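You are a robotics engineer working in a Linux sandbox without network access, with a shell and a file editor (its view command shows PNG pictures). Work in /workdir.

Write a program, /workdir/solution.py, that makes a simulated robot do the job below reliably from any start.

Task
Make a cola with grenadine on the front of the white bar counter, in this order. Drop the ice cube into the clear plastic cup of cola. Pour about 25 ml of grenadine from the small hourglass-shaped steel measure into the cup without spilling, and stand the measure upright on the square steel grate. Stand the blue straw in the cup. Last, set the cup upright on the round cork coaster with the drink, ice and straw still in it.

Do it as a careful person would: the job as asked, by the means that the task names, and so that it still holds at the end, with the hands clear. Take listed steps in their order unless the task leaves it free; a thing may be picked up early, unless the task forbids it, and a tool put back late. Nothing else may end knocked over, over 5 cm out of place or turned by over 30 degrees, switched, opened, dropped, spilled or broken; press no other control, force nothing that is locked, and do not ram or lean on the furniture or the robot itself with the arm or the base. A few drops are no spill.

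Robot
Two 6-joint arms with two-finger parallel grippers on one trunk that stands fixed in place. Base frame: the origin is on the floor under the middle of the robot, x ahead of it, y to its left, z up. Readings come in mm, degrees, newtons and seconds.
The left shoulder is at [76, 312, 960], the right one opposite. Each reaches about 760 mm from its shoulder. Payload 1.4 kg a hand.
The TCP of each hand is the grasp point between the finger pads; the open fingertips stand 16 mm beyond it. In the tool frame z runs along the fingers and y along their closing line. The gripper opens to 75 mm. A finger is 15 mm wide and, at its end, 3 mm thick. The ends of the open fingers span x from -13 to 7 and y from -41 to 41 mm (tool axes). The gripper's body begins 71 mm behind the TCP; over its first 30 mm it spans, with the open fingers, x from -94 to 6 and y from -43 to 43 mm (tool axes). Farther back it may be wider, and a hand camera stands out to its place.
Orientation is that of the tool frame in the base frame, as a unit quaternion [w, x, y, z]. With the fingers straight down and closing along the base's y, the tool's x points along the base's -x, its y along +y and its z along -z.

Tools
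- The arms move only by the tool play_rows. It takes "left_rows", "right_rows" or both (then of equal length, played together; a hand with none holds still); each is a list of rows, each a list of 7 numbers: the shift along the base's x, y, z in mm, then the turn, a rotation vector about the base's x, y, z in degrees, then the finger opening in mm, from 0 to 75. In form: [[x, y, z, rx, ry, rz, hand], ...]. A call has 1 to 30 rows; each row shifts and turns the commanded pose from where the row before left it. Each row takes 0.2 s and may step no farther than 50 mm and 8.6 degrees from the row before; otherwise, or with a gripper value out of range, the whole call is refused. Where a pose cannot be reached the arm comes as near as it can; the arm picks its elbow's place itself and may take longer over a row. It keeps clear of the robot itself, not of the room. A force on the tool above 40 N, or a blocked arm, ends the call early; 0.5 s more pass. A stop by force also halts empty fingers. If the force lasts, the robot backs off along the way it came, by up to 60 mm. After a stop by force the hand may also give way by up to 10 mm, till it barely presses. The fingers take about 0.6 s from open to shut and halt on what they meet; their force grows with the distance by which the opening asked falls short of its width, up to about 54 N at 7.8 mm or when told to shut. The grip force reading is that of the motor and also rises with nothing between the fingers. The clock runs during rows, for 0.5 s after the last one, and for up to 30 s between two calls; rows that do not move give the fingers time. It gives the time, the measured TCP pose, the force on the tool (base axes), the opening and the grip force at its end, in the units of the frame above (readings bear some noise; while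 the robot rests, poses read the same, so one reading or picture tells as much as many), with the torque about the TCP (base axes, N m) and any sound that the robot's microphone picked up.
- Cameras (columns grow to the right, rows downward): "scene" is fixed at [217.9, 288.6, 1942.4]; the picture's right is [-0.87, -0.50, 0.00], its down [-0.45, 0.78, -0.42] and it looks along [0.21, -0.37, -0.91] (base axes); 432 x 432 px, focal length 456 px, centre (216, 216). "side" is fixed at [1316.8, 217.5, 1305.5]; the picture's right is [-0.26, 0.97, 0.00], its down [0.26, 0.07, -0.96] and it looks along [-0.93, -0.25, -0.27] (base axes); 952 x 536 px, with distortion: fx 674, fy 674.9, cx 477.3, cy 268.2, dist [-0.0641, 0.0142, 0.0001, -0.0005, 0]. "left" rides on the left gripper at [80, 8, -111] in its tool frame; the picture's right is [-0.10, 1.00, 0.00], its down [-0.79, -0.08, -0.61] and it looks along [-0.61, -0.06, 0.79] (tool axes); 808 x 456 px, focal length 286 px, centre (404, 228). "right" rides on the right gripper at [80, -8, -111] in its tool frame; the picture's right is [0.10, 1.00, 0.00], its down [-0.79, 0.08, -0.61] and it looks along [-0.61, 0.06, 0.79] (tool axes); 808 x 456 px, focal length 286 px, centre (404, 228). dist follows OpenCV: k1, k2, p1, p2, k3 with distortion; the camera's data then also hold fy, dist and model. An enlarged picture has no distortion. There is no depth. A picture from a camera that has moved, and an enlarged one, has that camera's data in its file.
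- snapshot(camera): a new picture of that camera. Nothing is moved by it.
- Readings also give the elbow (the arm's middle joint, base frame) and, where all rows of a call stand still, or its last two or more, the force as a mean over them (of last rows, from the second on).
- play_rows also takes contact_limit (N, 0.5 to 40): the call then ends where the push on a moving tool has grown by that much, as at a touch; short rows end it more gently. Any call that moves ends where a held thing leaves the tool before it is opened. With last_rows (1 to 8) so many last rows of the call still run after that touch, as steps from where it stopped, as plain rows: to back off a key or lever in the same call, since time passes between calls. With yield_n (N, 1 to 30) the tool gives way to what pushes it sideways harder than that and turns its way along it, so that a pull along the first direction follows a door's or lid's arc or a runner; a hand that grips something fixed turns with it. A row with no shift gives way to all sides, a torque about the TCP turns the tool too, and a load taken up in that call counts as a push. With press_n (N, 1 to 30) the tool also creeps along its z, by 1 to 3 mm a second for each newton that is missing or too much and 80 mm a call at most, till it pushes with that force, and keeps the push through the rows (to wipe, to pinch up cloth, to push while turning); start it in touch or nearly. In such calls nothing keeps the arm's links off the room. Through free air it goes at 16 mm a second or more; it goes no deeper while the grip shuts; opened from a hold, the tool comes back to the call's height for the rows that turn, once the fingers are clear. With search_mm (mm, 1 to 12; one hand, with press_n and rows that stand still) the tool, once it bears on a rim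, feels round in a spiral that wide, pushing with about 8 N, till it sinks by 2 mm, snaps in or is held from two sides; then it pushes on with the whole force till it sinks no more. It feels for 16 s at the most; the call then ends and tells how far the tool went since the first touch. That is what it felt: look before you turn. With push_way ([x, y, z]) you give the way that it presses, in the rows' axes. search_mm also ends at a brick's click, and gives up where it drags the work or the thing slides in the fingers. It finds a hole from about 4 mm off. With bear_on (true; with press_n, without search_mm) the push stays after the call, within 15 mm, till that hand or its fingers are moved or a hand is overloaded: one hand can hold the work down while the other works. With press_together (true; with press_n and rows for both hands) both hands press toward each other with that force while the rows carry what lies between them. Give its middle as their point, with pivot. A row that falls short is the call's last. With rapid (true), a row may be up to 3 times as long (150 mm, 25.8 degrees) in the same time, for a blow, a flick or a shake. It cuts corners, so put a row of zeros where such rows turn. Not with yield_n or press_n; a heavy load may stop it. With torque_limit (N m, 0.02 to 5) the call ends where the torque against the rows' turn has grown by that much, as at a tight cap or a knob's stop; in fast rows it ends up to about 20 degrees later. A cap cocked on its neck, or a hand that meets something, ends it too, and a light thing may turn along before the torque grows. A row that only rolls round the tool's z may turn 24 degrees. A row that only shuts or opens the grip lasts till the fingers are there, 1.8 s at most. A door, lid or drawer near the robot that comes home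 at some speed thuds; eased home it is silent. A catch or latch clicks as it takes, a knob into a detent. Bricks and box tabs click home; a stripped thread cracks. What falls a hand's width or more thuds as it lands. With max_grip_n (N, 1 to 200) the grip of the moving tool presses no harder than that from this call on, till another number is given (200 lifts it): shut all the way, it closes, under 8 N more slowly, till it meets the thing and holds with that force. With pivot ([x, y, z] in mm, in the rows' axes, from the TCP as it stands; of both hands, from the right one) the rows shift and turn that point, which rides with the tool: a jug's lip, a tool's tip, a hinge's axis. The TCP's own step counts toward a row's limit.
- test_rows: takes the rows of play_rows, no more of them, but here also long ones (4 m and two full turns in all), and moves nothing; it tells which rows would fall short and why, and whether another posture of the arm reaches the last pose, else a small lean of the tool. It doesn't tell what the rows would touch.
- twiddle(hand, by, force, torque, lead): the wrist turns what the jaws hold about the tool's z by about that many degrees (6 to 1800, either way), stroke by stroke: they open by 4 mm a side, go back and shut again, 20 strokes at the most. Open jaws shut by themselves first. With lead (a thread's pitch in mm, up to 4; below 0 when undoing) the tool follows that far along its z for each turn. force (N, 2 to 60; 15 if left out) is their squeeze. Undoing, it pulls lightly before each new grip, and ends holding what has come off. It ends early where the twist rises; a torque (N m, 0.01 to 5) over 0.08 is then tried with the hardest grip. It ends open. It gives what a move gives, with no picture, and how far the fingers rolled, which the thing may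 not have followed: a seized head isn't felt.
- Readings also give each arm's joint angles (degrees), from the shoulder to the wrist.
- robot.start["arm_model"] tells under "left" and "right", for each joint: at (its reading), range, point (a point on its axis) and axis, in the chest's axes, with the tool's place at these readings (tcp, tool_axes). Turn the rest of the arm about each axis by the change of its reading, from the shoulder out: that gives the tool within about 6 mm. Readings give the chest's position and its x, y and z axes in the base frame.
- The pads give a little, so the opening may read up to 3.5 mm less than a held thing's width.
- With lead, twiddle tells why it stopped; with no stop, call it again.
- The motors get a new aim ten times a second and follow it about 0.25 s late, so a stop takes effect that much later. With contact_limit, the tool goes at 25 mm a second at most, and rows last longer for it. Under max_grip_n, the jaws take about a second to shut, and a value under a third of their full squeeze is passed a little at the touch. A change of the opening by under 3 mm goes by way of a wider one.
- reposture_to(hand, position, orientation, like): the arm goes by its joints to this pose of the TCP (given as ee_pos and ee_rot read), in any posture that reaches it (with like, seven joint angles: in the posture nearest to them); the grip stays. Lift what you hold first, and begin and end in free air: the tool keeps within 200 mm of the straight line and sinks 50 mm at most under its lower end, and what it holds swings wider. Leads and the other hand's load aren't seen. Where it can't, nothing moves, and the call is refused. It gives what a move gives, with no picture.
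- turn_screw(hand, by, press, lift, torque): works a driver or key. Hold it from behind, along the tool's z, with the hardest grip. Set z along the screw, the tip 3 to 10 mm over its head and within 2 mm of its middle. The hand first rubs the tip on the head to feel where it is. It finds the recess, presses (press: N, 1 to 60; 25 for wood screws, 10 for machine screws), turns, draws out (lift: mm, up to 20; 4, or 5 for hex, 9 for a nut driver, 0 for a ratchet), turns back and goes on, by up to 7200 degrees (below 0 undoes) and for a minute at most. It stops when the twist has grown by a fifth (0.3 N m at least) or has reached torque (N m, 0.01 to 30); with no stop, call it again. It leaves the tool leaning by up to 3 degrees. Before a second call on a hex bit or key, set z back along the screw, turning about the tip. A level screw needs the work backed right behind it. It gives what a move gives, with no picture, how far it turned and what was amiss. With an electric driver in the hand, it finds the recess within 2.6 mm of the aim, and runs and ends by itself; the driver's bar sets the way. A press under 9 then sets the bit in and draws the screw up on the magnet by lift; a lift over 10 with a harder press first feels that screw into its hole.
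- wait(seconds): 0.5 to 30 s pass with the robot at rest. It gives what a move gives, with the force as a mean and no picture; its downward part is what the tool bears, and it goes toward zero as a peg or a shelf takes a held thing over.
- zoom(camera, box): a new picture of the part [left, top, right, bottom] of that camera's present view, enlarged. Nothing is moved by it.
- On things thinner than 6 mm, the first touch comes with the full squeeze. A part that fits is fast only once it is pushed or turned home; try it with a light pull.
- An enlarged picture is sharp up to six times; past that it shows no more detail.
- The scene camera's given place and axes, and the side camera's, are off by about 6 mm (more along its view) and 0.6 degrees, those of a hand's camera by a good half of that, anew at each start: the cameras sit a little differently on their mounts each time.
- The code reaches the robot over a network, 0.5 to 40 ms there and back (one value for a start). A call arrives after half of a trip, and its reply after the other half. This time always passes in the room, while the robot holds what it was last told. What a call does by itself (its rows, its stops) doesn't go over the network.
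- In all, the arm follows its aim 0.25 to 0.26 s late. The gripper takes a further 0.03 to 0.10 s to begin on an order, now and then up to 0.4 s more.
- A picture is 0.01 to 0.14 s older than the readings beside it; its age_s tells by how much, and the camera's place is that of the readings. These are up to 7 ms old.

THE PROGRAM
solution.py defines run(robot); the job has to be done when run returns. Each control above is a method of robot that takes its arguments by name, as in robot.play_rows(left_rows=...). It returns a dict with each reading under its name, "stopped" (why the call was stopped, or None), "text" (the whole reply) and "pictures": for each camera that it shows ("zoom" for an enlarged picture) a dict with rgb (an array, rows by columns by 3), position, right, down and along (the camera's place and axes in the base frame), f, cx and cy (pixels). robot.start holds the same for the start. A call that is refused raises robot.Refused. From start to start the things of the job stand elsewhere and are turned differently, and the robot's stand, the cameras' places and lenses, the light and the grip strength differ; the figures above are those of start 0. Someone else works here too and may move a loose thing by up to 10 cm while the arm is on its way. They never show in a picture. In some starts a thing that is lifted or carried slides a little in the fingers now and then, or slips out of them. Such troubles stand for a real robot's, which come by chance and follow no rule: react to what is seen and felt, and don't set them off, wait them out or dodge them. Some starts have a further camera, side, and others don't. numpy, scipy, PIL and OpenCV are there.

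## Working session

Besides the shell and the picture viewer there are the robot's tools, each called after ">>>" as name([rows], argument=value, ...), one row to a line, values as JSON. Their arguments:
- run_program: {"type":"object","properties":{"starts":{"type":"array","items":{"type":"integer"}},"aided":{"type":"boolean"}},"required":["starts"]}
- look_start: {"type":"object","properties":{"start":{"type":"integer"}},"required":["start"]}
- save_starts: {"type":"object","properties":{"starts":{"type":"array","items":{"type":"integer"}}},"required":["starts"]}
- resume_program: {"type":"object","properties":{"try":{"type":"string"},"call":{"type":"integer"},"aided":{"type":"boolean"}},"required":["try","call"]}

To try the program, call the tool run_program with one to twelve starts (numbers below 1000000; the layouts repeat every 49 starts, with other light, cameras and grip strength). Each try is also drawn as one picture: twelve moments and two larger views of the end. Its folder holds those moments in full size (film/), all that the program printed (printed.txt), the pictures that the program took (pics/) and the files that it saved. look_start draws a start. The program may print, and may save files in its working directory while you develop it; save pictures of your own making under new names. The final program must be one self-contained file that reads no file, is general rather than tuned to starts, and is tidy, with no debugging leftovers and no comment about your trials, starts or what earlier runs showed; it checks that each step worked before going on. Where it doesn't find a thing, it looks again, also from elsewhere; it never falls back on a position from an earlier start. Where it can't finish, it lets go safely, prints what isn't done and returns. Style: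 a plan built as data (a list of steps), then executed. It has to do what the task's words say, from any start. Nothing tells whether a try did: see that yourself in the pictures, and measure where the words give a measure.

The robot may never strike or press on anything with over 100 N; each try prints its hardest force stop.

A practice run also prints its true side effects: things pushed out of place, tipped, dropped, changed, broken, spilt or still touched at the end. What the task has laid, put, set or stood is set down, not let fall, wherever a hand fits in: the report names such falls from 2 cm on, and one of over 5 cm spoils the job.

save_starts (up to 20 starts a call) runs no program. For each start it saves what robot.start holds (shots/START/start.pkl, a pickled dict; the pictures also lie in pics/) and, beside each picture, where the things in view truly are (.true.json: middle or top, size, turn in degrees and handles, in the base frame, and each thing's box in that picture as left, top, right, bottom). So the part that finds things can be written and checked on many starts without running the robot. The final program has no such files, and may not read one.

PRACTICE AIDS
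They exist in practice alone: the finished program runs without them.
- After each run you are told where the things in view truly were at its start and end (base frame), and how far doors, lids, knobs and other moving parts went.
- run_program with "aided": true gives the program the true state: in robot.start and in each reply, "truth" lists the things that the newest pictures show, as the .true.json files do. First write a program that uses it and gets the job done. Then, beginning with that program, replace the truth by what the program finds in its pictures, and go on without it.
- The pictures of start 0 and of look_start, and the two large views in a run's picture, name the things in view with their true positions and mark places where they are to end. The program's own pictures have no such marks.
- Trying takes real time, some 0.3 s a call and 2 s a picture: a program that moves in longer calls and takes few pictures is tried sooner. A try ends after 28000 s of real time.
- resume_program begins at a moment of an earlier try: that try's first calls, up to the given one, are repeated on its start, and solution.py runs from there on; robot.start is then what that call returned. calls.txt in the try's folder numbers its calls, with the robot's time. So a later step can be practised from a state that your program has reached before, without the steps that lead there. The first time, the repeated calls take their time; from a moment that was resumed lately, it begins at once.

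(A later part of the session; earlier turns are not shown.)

```bash
cd /workdir/dev; cat p1_geometry.py p2_vision.py
```

```text
"""Make a cola with grenadine: ice, grenadine, straw, and the cup onto the coaster.

Lengths are in mm and angles in degrees. Poses are 4 x 4 matrices in the base frame,
and most functions take whole stacks of them.
"""
import itertools
from collections.abc import Callable
from contextlib import suppress
from dataclasses import dataclass
from functools import cached_property

import cv2
import numpy as np
from scipy.optimize import least_squares
from scipy.spatial.transform import Rotation

X, Y, Z = range(3)
UP = np.array([0.0, 0.0, 1.0])
SIDES = ("left", "right")
COUNTER = 900.0
RANDOM = np.random.default_rng(0)


class Setback(Exception):
    """A step went wrong in a way that another attempt may mend."""


# ---------------------------------------------------------------- geometry

def about(axis, angle):
    """Turn about a coordinate axis."""
    angle = np.radians(angle)
    pose = np.tile(np.eye(4), np.shape(angle) + (1, 1))
    i, j = (axis + 1) % 3, (axis + 2) % 3
    pose[..., i, i] = pose[..., j, j] = np.cos(angle)
    pose[..., j, i], pose[..., i, j] = np.sin(angle), -np.sin(angle)
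    return pose


def shift(offset):
    pose = np.tile(np.eye(4), np.shape(offset)[:-1] + (1, 1))
    pose[..., :3, 3] = offset
    return pose


def motion(six):
    """Pose from a shift and a rotation vector."""
    six = np.asarray(six, float)
    pose = shift(six[..., :3])
    turns = Rotation.from_rotvec(six[..., 3:].reshape(-1, 3), degrees=True)
    pose[..., :3, :3] = turns.as_matrix().reshape(six.shape[:-1] + (3, 3))
    return pose


def pointing(heading, pitch):
    """The tool's attitude with its fingers level, pointing this way and so far below the horizon."""
    return about(Z, heading) @ about(Y, 90 + pitch)


def place(pose):
    return pose[..., :3, 3]


def apply(pose, points):
    return points @ np.swapaxes(pose[..., :3, :3], -1, -2) + pose[..., None, :3, 3]


def difference(new, old):
    """Shift and rotation vector, in base axes, that lead from old to new."""
    turn = new[..., :3, :3] @ np.swapaxes(old[..., :3, :3], -1, -2)
    vector = Rotation.from_matrix(turn.reshape(-1, 3, 3)).as_rotvec(degrees=True)
    return np.concatenate([place(new) - place(old), vector.reshape(turn.shape[:-1])], -1)


def moved(pose, six):
    """The inverse of difference."""
    result = motion(six) @ pose
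    result[..., :3, 3] = place(pose) + np.asarray(six)[..., :3]
    return result


def length(vector):
    return np.linalg.norm(vector, axis=-1)


def bearing(vector):
    return np.degrees(np.arctan2(vector[..., Y], vector[..., X]))


def grid(*choices):
    """Every combination of some lists of numbers, as one array for each list."""
    return [np.ravel(axis).astype(float) for axis in np.meshgrid(*choices, indexing="ij")]


def vectors(x, y, z):
    return np.stack(np.broadcast_arrays(x, y, z), -1).astype(float)


def climb(score, cover, tries, rounds):
    """The offset that maximises score, found by sampling from a covariance and narrowing it."""
    mean, least = np.zeros(len(cover)), cover / 2500
    for _ in range(rounds):
        offsets = RANDOM.multivariate_normal(mean, cover, tries, check_valid="ignore")
        scores = np.concatenate([score(part) for part in np.array_split(offsets, tries // 400 + 1)])
        best = offsets[np.argsort(-scores)[:max(15, tries // 50)]]
        mean, cover = best.mean(0), 1.4 * np.cov(best.T) + least
    return mean, cover


# -------------------------------------------------------------- kinematics

UPPER_ARM, FOREARM, FOREARM_BEND, WRIST, SHOULDER = 264.0, 252.24, 13.76, 73.9, 20.0
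TOOL = np.array([44.0, 0.0, 166.4])
JOINT_AXES = (Z, Y, Y, Y, X, Z)
JOINT_LOW = np.array([-148.0, -88.0, FOREARM_BEND + 12, -88.0, 2.0, -118.0])
JOINT_HIGH = np.array([173.0, 118.0, 175.0, 88.0, 178.0, 118.0])
LINK_MASSES = ((1, (0, 0, 130), 1.3), (2, (-40, 0, 130), 1.0), (3, (0, 0, 40), 0.45),
               (4, (0, 0, 20), 0.4), (5, (0, 0, 80), 0.7))


def reach_for(out, up):
    """The shoulder's angle and the elbow's bend that bring the wrist to a point; NaN where it is too far."""
    cosine = (out ** 2 + up ** 2 - UPPER_ARM ** 2 - FOREARM ** 2) / (2 * UPPER_ARM * FOREARM)
    bend = np.arccos(np.where(np.abs(cosine) <= 1, cosine, np.nan))
    lag = np.arctan2(FOREARM * np.sin(bend), UPPER_ARM + FOREARM * np.cos(bend))
    return np.degrees(np.arctan2(out, up) - lag), np.degrees(bend)


class Chain:
    """The kinematics of one arm."""

    def __init__(self, side, chest):
        self.mirror = mirror = 1 if side == "right" else -1
        self.signs = np.array([mirror, 1, 1, 1, mirror, mirror])
        self.root = np.asarray(chest, float) + (60, -300 * mirror, 0)

    def frames(self, joints):
        """The frame after each joint, and the tool's."""
        angles = (np.asarray(joints, float) - (0, 0, 0, 0, 90, 0)) * self.signs
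        bend = np.radians(FOREARM_BEND)
        links = (self.root, (SHOULDER, 0, 0), (0, 0, UPPER_ARM),
                 (-FOREARM * np.sin(bend), 0, FOREARM * np.cos(bend)), (0, 0, WRIST), (0, 0, 0))
        frames = [np.eye(4)]
        for index, (link, axis) in enumerate(zip(links, JOINT_AXES)):
            frames.append(frames[-1] @ shift(link) @ about(axis, angles[..., index]))
        return frames[1:] + [frames[-1] @ shift(TOOL)]

    def tool(self, joints):
        return self.frames(joints)[-1]

    def solve(self, pose):
        """Joint angles for a pose of the tool; NaN where it is too far."""
        wrist = place(pose) - pose[..., :3, :3] @ TOOL - self.root
        swing = bearing(wrist)
        local = about(Z, -swing) @ pose
        yaw = np.degrees(np.arcsin(np.clip(-local[..., 1, 2], -1, 1)))
        pitch = np.arctan2(local[..., 0, 2], local[..., 2, 2]) % (2 * np.pi)
        rest = about(X, -yaw) @ about(Y, -np.degrees(pitch)) @ local
        out = length(wrist[..., :2]) - SHOULDER - WRIST * np.sin(pitch)
        up = wrist[..., 2] - WRIST * np.cos(pitch)
        shoulder, bend = reach_for(out, up)
        elbow = bend + FOREARM_BEND
        angles = np.stack([swing, shoulder, elbow, np.degrees(pitch) - shoulder - elbow,
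                           yaw, bearing(rest[..., :2, 0])], -1)
        return angles * self.signs + (0, 0, 0, 0, 90, 0)

    def torques(self, joints):
        """What gravity exerts on each joint, in N m."""
        frames = self.frames(joints)
        torques = np.zeros(np.shape(joints))
        for link, centre, mass in LINK_MASSES:
            point = apply(frames[link], np.array([centre], float))[..., 0, :]
            for joint in range(link + 1):
                moment = np.cross(point - place(frames[joint]), -9.81e-3 * mass * UP)
                torques[..., joint] += (moment * frames[joint][..., :3, JOINT_AXES[joint]]).sum(-1)
        return torques * self.signs


def joint_room(joints):
    """Degrees left to the nearest joint limit; negative where the pose can't be reached."""
    return np.nan_to_num(np.minimum(joints - JOINT_LOW, JOINT_HIGH - joints).min(-1), nan=-99)


# ------------------------------------------------------------------ shapes

def ring(radius, height, count=36):
    angle = np.linspace(0, 2 * np.pi, count + 1)
    return np.c_[radius * np.cos(angle), radius * np.sin(angle), np.full(count + 1, height)]


def cone(*sections):
    return np.vstack([ring(radius, height) for radius, height in sections])


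def block(size, rounding=0.0):
    """Points whose hull is a box with rounded edges that stands on the origin."""
    ways = np.array([way for way in itertools.product((-1, 0, 1), repeat=3) if any(way)], float)
    corners = np.array(list(itertools.product((-1, 1), repeat=3))) * (np.divide(size, 2) - rounding)
    ball = rounding * ways / length(ways)[:, None]
    return (corners[:, None] + ball).reshape(-1, 3) + UP * size[Z] / 2


def along_line(line, count):
    """Evenly spread points on a polyline, and its direction there."""
    steps = np.diff(line, axis=0) + 1e-9
    way = np.r_[0, np.cumsum(length(steps))]
    stations = (np.arange(count) + 0.5) / count * way[-1]
    index = np.searchsorted(way, stations) - 1
    directions = steps[index] / length(steps[index])[:, None]
    return line[index] + directions * (stations - way[index])[:, None], directions


@dataclass(frozen=True, eq=False)
class Shape:
    """A thing, in a frame at the middle of its foot."""
    name: str
    solids: tuple           # convex point clouds
    lines: tuple = ()       # edges that show besides their silhouettes
    profile: tuple = ()     # of a round thing: its wall as a line of (radius, height)
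    symmetry: float = 0     # of an angular thing: the turn after which it looks the same
    mouth: tuple = ()       # edges that show from above only

    @cached_property
    def cloud(self):
        return np.vstack(self.solids)

    @cached_property
    def height(self):
        return self.cloud[:, Z].max()

    @cached_property
    def probes(self):
        """Points on its surface, for finding what it would bump into."""
        if self.profile:
            wall = np.array(self.profile, float)
            return np.vstack([ring(radius, height, 10) for radius, height in np.r_[wall, along_line(wall, 8)[0]]])
        half = self.cloud.max(0)
        return np.array(list(itertools.product(np.linspace(-half[X], half[X], int(half[X] / 6)),
                                               (-half[Y], half[Y]), (0, half[Z]))))

    def distance(self, points):
        """How far points in its frame are from it."""
        if not self.profile:
            middle = UP * self.height / 2
            beyond = np.abs(points - middle) - (self.cloud.max(0) - middle)
            return length(np.maximum(beyond, 0)) + np.minimum(beyond.max(-1), 0)
        radius, height, squares = np.hypot(points[..., X], points[..., Y]), points[..., Z], []
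        for (r0, z0), (r1, z1) in zip(self.profile, self.profile[1:]):
            dr, dz = r1 - r0, z1 - z0
            share = np.clip(((radius - r0) * dr + (height - z0) * dz) / (dr * dr + dz * dz), 0, 1)
            squares.append((radius - r0 - share * dr) ** 2 + (height - z0 - share * dz) ** 2)
        return np.sqrt(np.min(squares, 0))

    def outline(self, view, pose):
        """Points and directions of the edges that a view shows."""
        eye = place(np.linalg.inv(pose) @ view.pose)
        lines = self.lines + (self.mouth if eye[Z] > 120 else ())
        count = 160 // len(lines + self.solids)
        pieces, nearer = [along_line(line, count) for line in lines], []
        for solid in sorted(self.solids, key=lambda one: length(one.mean(0) - eye)):
            corners = np.nan_to_num(view.project(apply(pose, solid))).astype(np.float32)
            hull = cv2.convexHull(corners, returnPoints=False).ravel()
            points, directions = along_line(solid[np.r_[hull, hull[0]]], count)
            shown = [all(cv2.pointPolygonTest(other, pixel, False) < 0 for other in nearer)
                     for pixel in np.nan_to_num(view.project(apply(pose, points))).tolist()]
            pieces.append((points[shown], directions[shown]))
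            nearer.append(corners[hull])
        return [np.vstack(part) for part in zip(*pieces)]


CUP_HEIGHT, CUP_LIP, CUP_WALL, CUP_FOOT = 82.0, 41.5, 38.4, 29.0
MEASURE_HEIGHT, MEASURE_RIM, MEASURE_WAIST, MEASURE_FOOT = 88.0, 21.7, (8.5, 35.0), 19.0
ICE_SIZE, STRAW_LENGTH, STRAW_WIDTH = 25.0, 150.0, 7.0

ICE = Shape("ice cube", (block((26, 26, 24), 4),), symmetry=90)
CUP = Shape("cup", (cone((CUP_FOOT, 1), (CUP_WALL, 79), (CUP_LIP, 81)),), (ring(CUP_LIP - 1, 81),),
            ((0, 0), (CUP_FOOT, 0), (CUP_WALL, CUP_HEIGHT - 1), (CUP_LIP, CUP_HEIGHT - 1)))
MEASURE = Shape("measure", (cone((MEASURE_FOOT, 0), MEASURE_WAIST), cone(MEASURE_WAIST, (MEASURE_RIM, MEASURE_HEIGHT))),
                profile=((MEASURE_FOOT, 0), MEASURE_WAIST, (MEASURE_RIM, MEASURE_HEIGHT), (0, MEASURE_HEIGHT)),
                mouth=(ring(MEASURE_RIM - 0.5, MEASURE_HEIGHT),))
GRATE = Shape("grate", (block((136, 136, 4)) + 10 * UP,), symmetry=90)
STRAW = Shape("straw", (block((STRAW_LENGTH, STRAW_WIDTH, STRAW_WIDTH), 3.3),), symmetry=180)
COASTER = Shape("coaster", (cone((50, 0), (50, 6)),), profile=((50, 0), (50, 6), (0, 6)))


# ------------------------------------------------------------------ vision

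def blur(image, sigma):
    return cv2.GaussianBlur(image, (0, 0), sigma)


def sample(image, pixels, mode=cv2.INTER_LINEAR):
    pixels = np.nan_to_num(pixels, nan=-9).astype(np.float32)
    return cv2.remap(image, pixels[..., 0], pixels[..., 1], mode)


def edge_field(logs, free):
    """Edge directions as doubled angles, of length 1 on clear edges and 0 on plain ground."""
    smooth = blur(logs, 0.9)
    dx, dy = (cv2.Sobel(smooth, cv2.CV_32F, *order, scale=1 / 8) for order in ((1, 0), (0, 1)))
    power = (dx * dx + dy * dy).sum(2)
    scale = free / (power + 5 * np.median(power) + 1e-4)
    return np.dstack([(dy * dy - dx * dx).sum(2) * scale, -2 * (dx * dy).sum(2) * scale])


class View:
    """A picture with its camera. free marks the pixels that the robot doesn't cover."""

    def __init__(self, picture, pose):
        self.rgb, self.focal, self.pose = picture["rgb"], picture["f"], pose
        self.centre = np.array([picture["cx"], picture["cy"]]) - 0.5
        self.free = np.ones(self.rgb.shape[:2], np.uint8)
        self._fields = {}

    def pixels(self, local):
        depth = np.where(local[..., 2:] > 5, local[..., 2:], np.nan)
        return self.centre + self.focal * local[..., :2] / depth

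    def project(self, points, pose=None):
        return self.pixels(apply(np.linalg.inv(self.pose if pose is None else pose), points))

    def onto(self, pixels, height, pose=None):
        """Where the rays of these pixels meet a level plane."""
        pose = self.pose if pose is None else pose
        flat = (pixels - self.centre) / self.focal
        rays = np.concatenate([flat, np.ones_like(flat[..., :1])], -1) @ pose[:3, :3].T
        return place(pose) + rays * ((height - pose[Z, 3]) / rays[..., Z])[..., None]

    def cover(self, cloud, mask):
        """Blank the hull of these points in a mask."""
        pixels = self.project(cloud)
        pixels = np.clip(pixels[np.isfinite(pixels).all(1)], -9000, 9000)
        if len(pixels) > 2:
            cv2.fillConvexPoly(mask, cv2.convexHull(pixels.astype(np.int32)), 0)

    @cached_property
    def logs(self):
        return np.log(self.rgb.astype(np.float32) + 8)

    def field(self, sigma):
        """The edge field, smoothed over so many pixels."""
        if sigma not in self._fields:
            field = blur(self.field(0), sigma) if sigma else edge_field(self.logs, self.free)
            self._fields[sigma] = field / (0.15 + 0.85 * length(field)[..., None]) if sigma > 2 else field
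        return self._fields[sigma]

    def agreement(self, outline, poses, sigma):
        """How well an outline at each of these poses lies on the picture's edges, up to 1."""
        points, directions = outline
        local = np.linalg.inv(self.pose) @ poses
        pixels = self.pixels(apply(local, points))
        dx, dy = np.nan_to_num(self.pixels(apply(local, points + directions)) - pixels).transpose(2, 0, 1)
        field = sample(self.field(sigma), pixels)
        match = (field[..., 0] * (dx * dx - dy * dy) + field[..., 1] * 2 * dx * dy) / (dx * dx + dy * dy + 1e-3)
        shown = sample(self.free, pixels, cv2.INTER_NEAREST).sum(1)
        return match.sum(1) / np.maximum(shown, 0.5 * len(points))


def camera_pose(picture):
    """The pose that a picture states for its camera."""
    pose = shift(picture["position"])
    axes = np.array([picture["right"], picture["down"], picture["along"]]).T
    pose[:3, :3] = Rotation.from_matrix(axes).as_matrix()
    return pose


def fit(views, shape, start, spread, pivot=None, caution=0.0):
    """Move a shape, about the pivot's axes, till it matches the views. Gives its pose and score."""
    axes, spread, best = start if pivot is None else pivot, np.asarray(spread), np.zeros((1, 6))

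    def poses(offsets):
        return axes @ motion(offsets) @ np.linalg.inv(axes) @ start

    def match(offsets):
        return np.mean([view.agreement(outline, poses(offsets), sigma)
                        for view, outline, sigma in zip(views, outlines, sigmas)], 0)

    def score(offsets):
        return match(best + offsets) - caution * np.log1p(length(2 * (best + offsets) / (spread + 1e-3)) ** 2)

    for coarse, reach, tries in ((True, spread, 900), (False, np.minimum(spread, 2), 250)):
        outlines = [shape.outline(view, poses(best)[0]) for view in views]
        widths = [view.focal / length(place(start) - place(view.pose)) for view in views]
        sigmas = [max(1, round(1.5 * width)) if coarse else 1 for width in widths]
        best = best + climb(score, np.diag(reach) ** 2, tries, 5)[0]
    return poses(best)[0], match(best)[0]


class TopView:
    """The front of the counter as seen from straight above, made from a view of the scene camera."""
    CORNER, SIZE, STEP = np.array([300.0, -740.0]), (400, 990), 1.5

    def __init__(self, view):
        self.view = view
        cells = np.indices(self.SIZE).transpose(1, 2, 0)
        self.points = np.dstack([self.CORNER + self.STEP * cells, np.full(self.SIZE, COUNTER)])
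        self.pixels = view.project(self.points)
        shown = sample(view.free, self.pixels, cv2.INTER_NEAREST)
        logs = sample(blur(view.logs, 0.6), np.clip(self.pixels, 0, np.array(view.free.shape[::-1]) - 1))
        contrast = logs - cv2.medianBlur(np.uint8(logs * 45), 151) / np.float32(45)
        self.dark, self.warm = -contrast.mean(2), contrast[..., 0] - contrast[..., 2]
        self.edges = edge_field(logs, shown)

    def disc(self, cue, inner, outer):
        """Mean of a cue within a radius, less its mean in a band around that."""
        reach = int(outer / self.STEP) + 1
        radius = length(np.indices((2 * reach + 1,) * 2).T - reach) * self.STEP
        core, band = radius <= inner, (radius > inner + 4) & (radius <= outer)
        return cv2.filter2D(cue.astype(np.float32), -1, core / core.sum() - band / band.sum())

    def square(self, side, slack, turns):
        """How well the four edges of a square, at its best turn, fit around each spot."""
        reach = int(0.75 * side / self.STEP) + 3
        down, right = (np.indices((2 * reach + 1,) * 2) - reach) * self.STEP
        best = np.zeros(self.SIZE, np.float32)
        for start in np.linspace(0, np.pi / 2, turns, endpoint=False):
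            fits = []
            for angle in start + np.arange(4) * np.pi / 2:
                along = right * np.cos(angle) + down * np.sin(angle)
                out = down * np.cos(angle) - right * np.sin(angle)
                kernel = np.exp(-((out - side / 2) / slack) ** 2) * (np.abs(along) < 0.4 * side)
                aligned = self.edges @ np.float32([np.cos(2 * angle), np.sin(2 * angle)])
                fits.append(cv2.filter2D(aligned, -1, kernel / kernel.sum()))
            best = np.maximum(best, np.mean(fits, 0) + np.min(fits, 0))
        return best

    def likeness(self, shape):
        """A map of how much each spot resembles a shape, and the height at which that shows."""
        black = np.clip(self.dark - 0.5, 0, 0.6) / 0.6
        if shape is CUP:
            return self.disc(black, 26, 40), 15
        if shape is MEASURE:
            return self.disc(black, 19, 30), 85
        if shape is COASTER:
            return self.disc(np.clip(self.warm, 0, 0.3) / 0.3, 47, 62), 6
        if shape is STRAW:
            blue = self.disc(np.clip(-self.warm, 0, 0.5) / 0.5, 3, 12)
            return np.tanh(30 * blur(np.clip(blue - 0.15, 0, 1), 27)) / 2, 4
        if shape is GRATE:
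            grey = np.clip(blur(self.dark, 2), 0, 0.15) / 0.15
            return (self.disc(grey, 68, 110) + self.square(138, 4, 15)) / 2, 10
        return self.square(29, 2.5, 6), 12

    def guesses(self, shape, others):
        """The likeliest places of a shape on the counter, each with its likeness."""
        likeness, height = self.likeness(shape)
        vacant = self.view.free.copy()
        for other, pose in others.items():
            self.view.cover(apply(pose, other.cloud), vacant)
        peaks = np.argwhere((likeness == cv2.dilate(likeness, np.ones((17, 17))))
                            & (sample(vacant, self.pixels, cv2.INTER_NEAREST) > 0))
        for row, column in peaks[np.argsort(-likeness[tuple(peaks.T)])[:8 if shape is ICE else 3]]:
            spot = self.view.onto(self.pixels[row, column], COUNTER + height)
            yield shift((*spot[:2], COUNTER)), likeness[row, column]

    def match(self, shape, pose):
        """The best pose of a shape near a guess, and how well its outline fits there."""
        if shape.symmetry:
            turned = pose @ about(Z, np.arange(0, shape.symmetry, 3))
            scores = [self.view.agreement(shape.outline(self.view, one), one[None], 4) for one in turned]
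            pose = turned[np.argmax(scores)]
        spread = {ICE: (5, 5, 0, 0, 0, 15), GRATE: (12, 12, 0, 0, 0, 4), STRAW: (30, 3, 0, 0, 0, 2)}
        return fit([self.view], shape, pose, spread.get(shape, (5, 5, 0, 0, 0, 0)))


class Drink:
    """What a close-up from above shows in the cup."""
    ML_PER_MM = 2.2         # of the level, with the ice in
    LIP = Shape("cup's lip", (), tuple(ring(CUP_LIP + edge, CUP_HEIGHT - 1, 72) for edge in (0.5, -2)))

    def __init__(self, view, cup):
        self.view, self.cup = view, fit([view], self.LIP, shift(place(cup)), (1.5, 1.5, 0, 0, 0, 0))[0]
        self.grey = blur(view.logs.mean(2), 1.2)

    def seen(self, image, points):
        return sample(image, self.view.project(apply(self.cup, points)))

    def level(self):
        """The height at which the far wall turns from dark to light."""
        heights = np.arange(0, 50, 0.25)
        wall = vectors(CUP_FOOT - 2 + (CUP_WALL - CUP_FOOT) * heights / CUP_HEIGHT, 0, heights)
        away = bearing(place(self.cup) - place(self.view.pose))
        profile = np.median(np.exp(self.seen(self.grey, apply(about(Z, away + np.arange(-70, 71, 4)), wall))), 0)
        return heights[np.argmax(profile > (profile[:8].mean() + profile[-20:].mean()) / 2)]

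    def ice(self):
        """Where the cube lies, from the cup's middle, and how many square mm of it show through the mouth."""
        spots = vectors(*grid(*[range(-26, 27)] * 2), 20)
        spots = spots[length(spots[:, :2]) < 26]
        mouth = self.view.onto(self.view.project(apply(self.cup, spots)), self.cup[Z, 3] + CUP_HEIGHT)
        spots = spots[length((mouth - place(self.cup))[:, :2]) < CUP_WALL - 3]
        grey = self.seen(self.grey, spots[None])[0]
        light = np.clip((grey - np.percentile(grey, 10) - 0.6) / 0.3, -1, 1)
        middles = vectors(*grid(*[range(-14, 15, 2)] * 2), 20)
        middles = middles[length(middles[:, :2]) < 15]
        areas = (length(middles[:, None] - spots) < 14) @ light
        return middles[np.argmax(areas), :2], areas.max()

    def straw(self):
        """The pose of a straw that stands on the cup's floor and leans on its rim, or None."""
        blue = np.log(self.view.rgb + np.float32(20)) @ np.float32([-2, 1, 1])
        blue = blur(np.clip((blue - np.median(blue) - 0.45) / 0.35, 0, 1), 2)
        stations = np.linspace(40, 175, 46)
        weights = np.where(stations < STRAW_LENGTH, 1, -1) / (stations < STRAW_LENGTH).sum()

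        def poses(values):
            foot = vectors(values[:, 0], values[:, 1], 4)
            axis = apply(about(Z, values[:, 2]), np.array([[CUP_WALL - 4, 0, CUP_HEIGHT]]))[:, 0] - foot
            return shift(foot) @ about(Z, bearing(axis)) @ about(Y, -np.degrees(np.arcsin(axis[:, Z] / length(axis))))

        def score(values):
            outside = np.maximum(0, length(values[:, :2]) - CUP_FOOT + 3)
            return self.seen(blue, apply(poses(values), vectors(stations, 0, 0))) @ weights - 0.1 * outside

        guesses = np.column_stack(grid(range(-24, 25, 4), range(-24, 25, 4), range(0, 360, 5)))
        guess = guesses[np.argmax(score(guesses))]
        best = guess + climb(lambda offsets: score(guess + offsets), np.diag([9.0, 9, 16]), 300, 4)[0][None]
        if score(best)[0] < 0.45:
            return None
        return self.cup @ poses(best)[0] @ shift((STRAW_LENGTH / 2, 0, -STRAW_WIDTH / 2))
```

```bash
cd /workdir/dev; cat p3_calib.py p4_arm.py
```

```text
# ------------------------------------------------------------- calibration

# Sections of a finger in the tool frame: z, least x, thickness. Its straight edge is at x = 7.
FINGER = np.array([(16, -5, 3), (4, -15, 6), (-17, -35, 13), (-35, -55, 22), (-50, -90, 33), (-71, -94, 33)])
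PALM = block((100, 90, 50)) + (-44, 0, -111)
TIP_EDGE = np.array([(-9.7, 37.5, 8.4), (-3.7, 37.5, 16.2), (7, 37.5, 16), (7, 40.4, 15.5), (7, 43.1, 1)])
TIPS = Shape("open fingertips", (), (TIP_EDGE, TIP_EDGE * (1, -1, 1)))
FLAT_DEPTH = 380.0      # of the plain band along the counter's front


def finger(opening, side, slack=0.0):
    """Corners of the finger on the tool's +y (side 1) or -y (side -1)."""
    return np.array([(x, side * (opening / 2 + y), z + slack) for z, least, thickness in FINGER
                     for x in (least - slack, 7 + slack) for y in (-slack, thickness + slack)])


@dataclass
class Sighting:
    """Where a hand's camera truly was, as told by the counter's pattern."""
    joints: np.ndarray
    pose: np.ndarray
    weights: np.ndarray     # whitens an error of pose
    scene: np.ndarray       # the pose of the scene camera that was assumed
    coupling: np.ndarray    # how pose would change with that


class Landmarks:
    """The things, and the marks printed on the counter, by which a hand's camera is located."""
    SPREAD = np.array([9.0, 9.0, 7.0, 3.0, 3.0, 3.0])

    def __init__(self, scene, things):
        self.scene = scene
        vacant = scene.free.copy()
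        for shape, pose in things.items():
            scene.cover(apply(pose, shape.cloud), vacant)
        grey = scene.logs.mean(2)
        groove = blur(grey, 3) - blur(grey, 0.9)
        field = scene.field(1)
        rows, columns = np.nonzero((groove > 0.04) & (length(field) > 0.4) & cv2.erode(vacant, np.ones((25, 25))))
        pixels = np.c_[columns, rows].astype(float)
        angles = np.arctan2(field[rows, columns, 1], field[rows, columns, 0]) / 2
        points = scene.onto(pixels, COUNTER)
        directions = scene.onto(pixels + np.c_[np.cos(angles), np.sin(angles)], COUNTER) - points
        front = min(apply(pose, shape.cloud)[:, X].min() for shape, pose in things.items())
        chosen = np.flatnonzero((points[:, X] > front + 10) & (points[:, X] < front + FLAT_DEPTH))
        chosen = RANDOM.permutation(chosen)[:900]
        self.marks = points[chosen], directions[chosen] / length(directions[chosen])[:, None]

    def visible(self, view, things):
        """Points and directions of the edges that a view should show."""
        parts = [self.marks] + [(apply(pose, points), directions @ pose[:3, :3].T) for shape, pose in things.items()
                                for points, directions in [shape.outline(view, pose)]]
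        points, directions = (np.vstack(part) for part in zip(*parts))
        rays = points - place(view.pose)
        shown = (sample(view.free, view.project(points)[None], cv2.INTER_NEAREST)[0] > 0) & (length(rays) < 650)
        shown &= RANDOM.random(len(points)) < (300 / length(rays)) ** 1.5
        return points[shown], directions[shown]

    def locate(self, view, things, doubt):
        """The true pose of a hand's view, its weights and its coupling; None if the match is poor."""
        spread, start = self.SPREAD * doubt, view.pose
        cover = np.diag(spread ** 2)
        for sigma, tries in ((7, 3000), (3, 1000), (1.5, 400), (1, 300)):
            points, directions = outline = self.visible(view, things)
            if len(points) < 100:
                return None
            drift = difference(view.pose, start)

            def score(offsets):
                worlds = view.pose @ np.linalg.inv(moved(view.pose, offsets))
                return view.agreement(outline, worlds, sigma) - 0.002 * (((offsets + drift) / spread) ** 2).sum(1)

            offset, cover = climb(score, cover, tries, 5)
            cover += np.diag(self.SPREAD * 0.012 * sigma) ** 2
            view.pose = moved(view.pose, offset)
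        if view.agreement(outline, np.eye(4)[None], 1)[0] < 0.3:
            return None
        pixels = view.project(points)
        normals = (view.project(points + directions) - pixels)[:, ::-1] * (1, -1)
        normals /= length(normals)[:, None] + 1e-6
        steps, source = np.eye(6) / 100, self.scene.project(points)
        own = view.project(points, moved(view.pose, steps))
        lent = np.array([view.project(self.scene.onto(source, points[:, Z], pose))
                         for pose in moved(self.scene.pose, steps)])
        own, lent = (100 * ((shifted - pixels) * normals).sum(2).T for shifted in (own, lent))
        coupling = -np.linalg.lstsq(own, lent, rcond=1e-4)[0]
        cover = np.linalg.inv(own.T @ own / 25 + np.diag(self.SPREAD ** -2)) + np.diag([0.6] * 3 + [0.1] * 3) ** 2
        return view.pose, np.linalg.cholesky(np.linalg.inv(cover)).T, coupling


class ArmModel:
    """How an arm truly stands at given readings: joint offsets, sag, and the seats of its root and camera."""
    OFFSETS, SAG, ROOT, SEAT = slice(0, 6), slice(6, 12), slice(12, 15), slice(15, 21)
    USUAL = np.array([0] * 6 + [0, 0.04, 0.05, 0.5, 0.6, 0.3] + [0] * 9, float)
    DOUBT = np.array([0.7, 1, 1, 2.5, 2.5, 2.5, 0.01, 0.05, 0.05, 0.3, 0.3, 0.1, 7, 4, 3, 3, 3, 4, 0.35, 0.35, 0.35])

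    def __init__(self, side, chest, mount):
        self.chain = Chain(side, chest)
        self.root, self.mount = self.chain.root, mount
        self.tips = None        # where the fingertips seem to be from the camera's stated seat
        self.sightings, self.misfits = [], np.zeros((0, 6))
        self.adopt(self.USUAL)

    def adopt(self, values):
        self.values, self.chain.root = values, self.root + values[self.ROOT]
        self.seat = self.mount @ motion(values[self.SEAT])

    def error(self, torques):
        return self.values[self.OFFSETS] + self.values[self.SAG] * torques

    def true_joints(self, readings):
        return readings + self.error(self.chain.torques(readings))

    def readings(self, joints):
        return joints - self.error(self.chain.torques(joints - self.values[self.OFFSETS]))

    def is_sure(self):
        return (length(self.misfits) < 6).sum() >= 5

    def tip_error(self):
        middle = np.array([[0.0, 0.0, 16.0]])
        return (apply(self.seat @ np.linalg.inv(self.mount) @ self.tips, middle) - middle)[0]


def calibrate(models, stated):
    """Fit the arms to their sightings; gives the true pose of the scene camera for its stated one."""
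    seen = [model for model in models if model.sightings]
    stacks = [[np.array(column) for column in zip(*(
        (one.joints, model.chain.torques(one.joints), one.pose, one.weights, one.coupling,
         difference(one.scene, stated)) for one in model.sightings))] for model in seen]

    def misfit(values):
        parts = [values[:6] / (6, 6, 12, 0.6, 0.6, 0.6)]
        for model, own, stack in zip(seen, values[6:].reshape(len(seen), -1), stacks):
            joints, torques, poses, weights, couplings, assumed = stack
            model.adopt(own)
            errors = difference(model.chain.tool(joints + model.error(torques)) @ model.seat, poses)
            errors -= np.einsum("nij,nj->ni", couplings, values[:6] - assumed)
            model.misfits = np.einsum("nij,nj->ni", weights, errors)
            parts += [model.misfits.ravel(), (own - model.USUAL) / model.DOUBT]
            if model.tips is not None:
                parts.append(model.tip_error() / 0.4)
        return np.concatenate(parts)

    values = np.concatenate([np.zeros(6)] + [model.values for model in seen])
    for loss, scale in (("soft_l1", 2), ("cauchy", 3)):
        values = least_squares(misfit, values, loss=loss, f_scale=scale, ftol=1e-4).x
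    misfit(values)
    return moved(stated, values[:6])


# -------------------------------------------------------------------- arms

OPEN, FULL_SQUEEZE = 75.0, 200
PARK = np.array([-60.0, -10.0, 100.0, 45.0, 90.0, 0.0])
FRICTION = np.array([0.21, 0.16, 0.05, 0.16, 0.3, 0.25])     # how far each joint trails its command,
LOAD_FRICTION = np.array([0, 0.06, 0.04, 0.04, 0, 0])        # and how much more for each N m on it
PLAY = np.array([0.09, 0.04, 0.0, 0.03, 0.08, 0.02])         # how far each link trails its motor
STRETCHED = 470.0                                            # from the shoulder to the wrist
QUICK, STEADY, GENTLE = (32, 5.0), (16, 3.0), (7, 2.0)       # mm and degrees a row


def finger_probes(opening):
    points = []
    for z in (16, 10, 4, -3, -10, -18, -27, -38, -50, -66):
        least, thickness = (np.interp(-z, -FINGER[:, 0], FINGER[:, column]) for column in (1, 2))
        points += [(x, side * (opening / 2 + y), z) for x in np.linspace(least, 7, min(5, int((7 - least) / 8) + 2))
                   for y in ((0, thickness) if z < 5 else (thickness / 2,)) for side in (1, -1)]
    return np.array(points)


def raised(joints, height):
    """Move the hand straight up by so many mm. An arm that is nearly stretched swings up instead."""
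    shoulder, bend = np.radians(joints[..., 1]), np.radians(joints[..., 2] - FOREARM_BEND)
    out = UPPER_ARM * np.sin(shoulder) + FOREARM * np.sin(shoulder + bend)
    up = UPPER_ARM * np.cos(shoulder) + FOREARM * np.cos(shoulder + bend)
    longest = np.maximum(np.hypot(out, up), STRETCHED)
    out = np.minimum(out, np.sqrt(np.maximum(longest ** 2 - (up + height) ** 2, 0)))
    turns = np.subtract(reach_for(out, up + height), np.degrees([shoulder + 0 * out, bend + 0 * out]))
    return joints + np.moveaxis(turns, 0, -1) @ np.array([(0, 1, 0, -1, 0, 0), (0, 0, 1, -1, 0, 0)])


def between(first, last, count):
    """Poses on the straight way from one pose to another."""
    return moved(first, np.linspace(0, 1, count)[:, None] * difference(last, first))


class Arm:
    """One arm, steered in true coordinates although its joints are soft and its readings are off."""

    def __init__(self, robot, side):
        self.robot, self.side = robot, side
        start = robot.start
        self.nominal = Chain(side, start["chest position"])
        self.take(start)
        self.aim = self.stated      # the commanded pose
        self.lead = np.zeros(6)     # how far the command is ahead, to overcome friction
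        self.droop = np.zeros(6)    # how far the joints have lately come to rest off their goals
        mount = np.linalg.inv(self.stated) @ camera_pose(start["pictures"][side])
        self.model = ArmModel(side, start["chest position"], mount)
        self.chain = self.model.chain
        self.frame = [0, 0, *start["pictures"][side]["rgb"].shape[1::-1]]
        self.opening = OPEN
        self.grasp = None           # by which something is held,
        self.hold = None            # its pose in the tool frame,
        self.first_hold = None      # and that pose before it could slide
        across = mount[Y, 3]
        self.balls = np.array([(x, y, -88, 19) for x in (-76, -44, -12) for y in (-28, 0, 28)]
                              + [(-44, 0, z, 34) for z in (-115, -140)]
                              + [(x, across, -126, 8) for x in (5, 25, 45, 65)] + [(88, across, -122, 16)])

    def take(self, reply):
        self.reading = np.delete(reply[f"{self.side}_joint angles"], 2)
        self.width = reply[f"{self.side}_gripper_width"]
        self.stated = shift(reply[f"{self.side}_ee_pos"])
        self.stated[:3, :3] = Rotation.from_quat(np.roll(reply[f"{self.side}_ee_rot"], -1)).as_matrix()

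    @property
    def held(self):
        return self.grasp and self.grasp.shape

    @property
    def links(self):
        return self.reading - PLAY * np.tanh(self.lead / 0.1)

    @property
    def joints(self):
        return self.model.true_joints(self.links)

    @property
    def tool(self):
        return self.chain.tool(self.joints)

    def body(self, joints):
        """Centres and radii of balls that fill the arm and the hand, less the fingers."""
        frames = self.chain.frames(joints)
        shoulder, elbow, wrist, hand = (place(frame) for frame in frames[1:5])
        links = [elbow + share * (end - elbow) for end in (shoulder, wrist) for share in (0.2, 0.4, 0.6, 0.8)]
        centres = np.concatenate([apply(frames[-1], self.balls[:, :3]),
                                  np.stack(links + [elbow, wrist, hand], -2)], -2)
        return centres, np.r_[self.balls[:, 3], [34] * 8, 45, 48, 48]

    def clearance(self, joints, things, opening, held=None, hold=None):
        """The least gap to the counter and the things. The fingertips may come down to the counter."""
        tools = self.chain.tool(joints)
        centres, radii = self.body(joints)
        fingers = apply(tools, finger_probes(opening))
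        gaps = [(centres[..., Z] - radii).min(-1) - COUNTER, 4 * (fingers[..., Z].min(-1) - COUNTER) + 8]
        parts = [centres, fingers] + ([apply(tools @ hold, held.probes)] if held else [])
        if held:
            gaps.append(parts[-1][..., Z].min(-1) - COUNTER)
        points = np.concatenate(parts, -2).astype(np.float32)
        radii = np.pad(radii, (0, points.shape[-2] - len(radii)))
        for shape, pose in things.items():
            gaps.append((shape.distance(apply(np.linalg.inv(pose).astype(np.float32), points)) - radii).min(-1))
        return np.min(gaps, 0)

    def room(self, joints):
        return joint_room(joints - self.model.values[ArmModel.OFFSETS])

    def route(self, goal, things, leeway):
        """A way to a set of joint angles with that leeway, else the freest, or None. A drink stays upright."""
        def gap(joints):
            return self.clearance(joints, things, self.opening, self.held, self.hold)

        start, best, widest = self.joints, None, -leeway
        ends, spots = gap(np.array([start, goal])) - 3, place(self.chain.tool([start, goal]))
        for rises in sorted(itertools.product((0, 25, 50, 85, 130, 190), repeat=2), key=sum):
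            first, last = raised(start, np.linspace(0, rises[0], 6)), raised(goal, np.linspace(rises[1], 0, 6))
            across = np.linspace(first[-1], last[0], 24)
            if self.held in (MEASURE, CUP):
                tools = self.chain.tool(across)
                level = between(tools[0], tools[-1], len(tools))
                level[:, :3, 3] = place(tools) + (level - tools)[:, :3, :3] @ TOOL
                across = self.chain.solve(level)
            path = np.vstack([first, across, last])
            if self.room(path).min() > min(1, self.room(start) - 1):
                gaps, away = gap(path), length(place(self.chain.tool(path))[:, None] - spots)
                margin = (gaps - np.minimum(leeway, (ends + 0.15 * away).min(1))).min()
                if margin >= 0:
                    return path
                if margin > widest and gaps.min() > min(0, *ends):
                    best, widest = path, margin + 1
        return best

    def play(self, aims, **options):
        """Send the command through these poses, one a row. Gives what cut the call short, if anything."""
        steps = difference(aims, np.concatenate([self.aim[None], aims[:-1]]))
        rows = [[*map(float, step), float(self.opening)] for step in steps]
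        reply = self.robot.play_rows(**{f"{self.side}_rows": rows}, **options)
        self.take(reply)
        self.aim = aims[-1]
        trouble = reply["stopped"] or next((key for key in reply if "out of reach" in key), None)
        if trouble:
            self.resume()
        return trouble

    def resume(self):
        """After a stop the command is unknown: set it to where the hand is."""
        self.aim, self.lead, self.droop = self.stated, np.zeros(6), np.zeros(6)
        turn = np.roll(Rotation.from_matrix(self.aim[:3, :3]).as_quat(), 1)
        with suppress(self.robot.Refused):
            self.take(self.robot.reposture_to(hand=self.side, position=place(self.aim).tolist(),
                                              orientation=turn.tolist(), like=np.insert(self.reading, 2, 0).tolist()))

    def steer(self, waypoints, learn=0.5):
        """Go through true joint angles, one set a row, with the command ahead by the friction."""
        readings, torques = self.model.readings(waypoints), self.chain.torques(waypoints)
        changes, commands = np.diff(np.vstack([self.links, readings]), axis=0), []
        for reading, change, friction in zip(readings, changes, FRICTION + LOAD_FRICTION * np.abs(torques)):
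            self.lead = np.clip(self.lead + 4 * change, -friction, friction)
            commands.append(reading + self.lead + PLAY * np.tanh(self.lead / 0.1) - self.droop)
        aims = [self.aim]
        for aim in self.nominal.tool(np.clip(commands - 0.013 * torques, JOINT_LOW - 1, JOINT_HIGH + 1)):
            step = difference(aim, aims[-1])
            aims += list(between(aims[-1], aim, 2 + int(max(length(step[:3]) / 49, length(step[3:]) / 8.5)))[1:])
        for first in range(1, len(aims), 30):
            if trouble := self.play(np.array(aims[first:first + 30])):
                raise Setback(f"the {self.side} arm was stopped ({trouble})")
        self.droop = np.clip(self.droop + learn * (self.links - readings[-1]), -1.5, 1.5)
        if self.grasp and not self.grasp.holds(self.width):
            raise Setback(f"the {self.held.name} has slipped from the fingers")

    def follow(self, path, pace):
        """Run along a path of true joint angles, easing in and out."""
        path = np.vstack([self.joints, path])
        tools = self.chain.tool(path)
        steps = difference(tools[1:], tools[:-1])
        rows = np.r_[0, np.cumsum(np.max([length(steps[:, :3]) / pace[0], length(steps[:, 3:]) / pace[1],
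                                          np.abs(np.diff(path, axis=0)).max(1) / 8], 0) + 1e-6)]
        calls = int(rows[-1] / 25) + 1
        count = int(rows[-1] / calls) + 4
        speeds = np.minimum(np.minimum(np.arange(count), np.arange(count)[::-1]) + 0.5, 3)
        for call in range(calls):
            stations = (call + np.cumsum(speeds) / speeds.sum()) * rows[-1] / calls
            self.steer(np.column_stack([np.interp(stations, rows, column) for column in path.T]))

    def settle(self, joints, tolerance=2.2):
        """Take up what the hand has fallen short by."""
        for _ in range(4):
            if length(place(self.tool) - place(self.chain.tool(joints))) > tolerance:
                self.steer(joints[None], learn=0.3)

    def travel(self, goal, things, leeway=22):
        path = self.route(goal, things, leeway)
        if path is None:
            raise Setback(f"the {self.side} arm has no free way")
        self.follow(path, STEADY if self.held in (MEASURE, CUP) else QUICK)

    def lower(self, joints, press=4.5):
        """Come down onto a pose, and past it if need be, till the hand is borne so many mm above its command."""
        self.follow(raised(joints, 7)[None], GENTLE)
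        self.settle(raised(joints, 7), 3)
        goal = self.chain.tool(joints)[Z, 3]
        for height in np.arange(2.0, -26, -3):
            self.steer(raised(joints, height)[None], learn=0)
            if self.tool[Z, 3] - goal - height > press:
                return
        raise Setback(f"the {self.side} hand feels nothing below it")

    def withdraw(self, things):
        """Take the empty hand back or up, whichever is freer."""
        steps = np.arange(6.0, 61, 6)
        backs = [self.chain.solve(self.tool @ shift(vectors(0, 0, -share * steps))) for share in (1, 0.7, 0)]
        paths = np.array([raised(back, share * steps) for back, share in zip(backs, (0.1, 0.7, 1))])
        paths = paths[self.room(paths).min(1) > min(0, self.room(self.joints) - 1)]
        if len(paths):
            gaps = np.minimum(self.clearance(paths, things, self.opening), 15)
            self.follow(paths[np.argmax(gaps.mean(1) + gaps.min(1))], STEADY)

    def grip(self, opening, force=FULL_SQUEEZE):
        self.opening = opening
        for _ in range(2):
            if not self.play(np.array([self.aim] * (1 if opening else 4)), max_grip_n=force):
                return

    def hide(self, view):
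        """Mark in a view what this arm covers."""
        for side in (1, -1):
            view.cover(apply(self.tool, finger(self.width, side, 2)), view.free)
        view.cover(apply(self.tool, PALM), view.free)
        if length(place(view.pose) - place(self.tool)) > 200:
            for centre, radius in zip(*self.body(self.joints)):
                view.cover(centre + cone((0.8, -1), (1.2, 0), (0.8, 1)) * radius, view.free)

    def picture(self, box=None):
        return self.robot.zoom(camera=self.side, box=box or self.frame)["pictures"]["zoom"]

    def look(self):
        view = View(self.picture(), self.tool @ self.model.seat)
        self.hide(view)
        return view

    def sight_tips(self):
        """Find the open fingertips in the hand's picture, which tells how the camera sits."""
        blank = View(self.robot.start["pictures"][self.side], self.model.mount)
        pixels = blank.project(np.vstack(TIPS.lines))
        view = View(self.picture([*map(int, pixels.min(0) - 30), *map(int, pixels.max(0) + 30)]), self.model.mount)
        tips, score = fit([view], TIPS, np.eye(4), (4, 3, 4, 0, 0, 0))
        if score > 0.6:
            self.model.tips = tips
```

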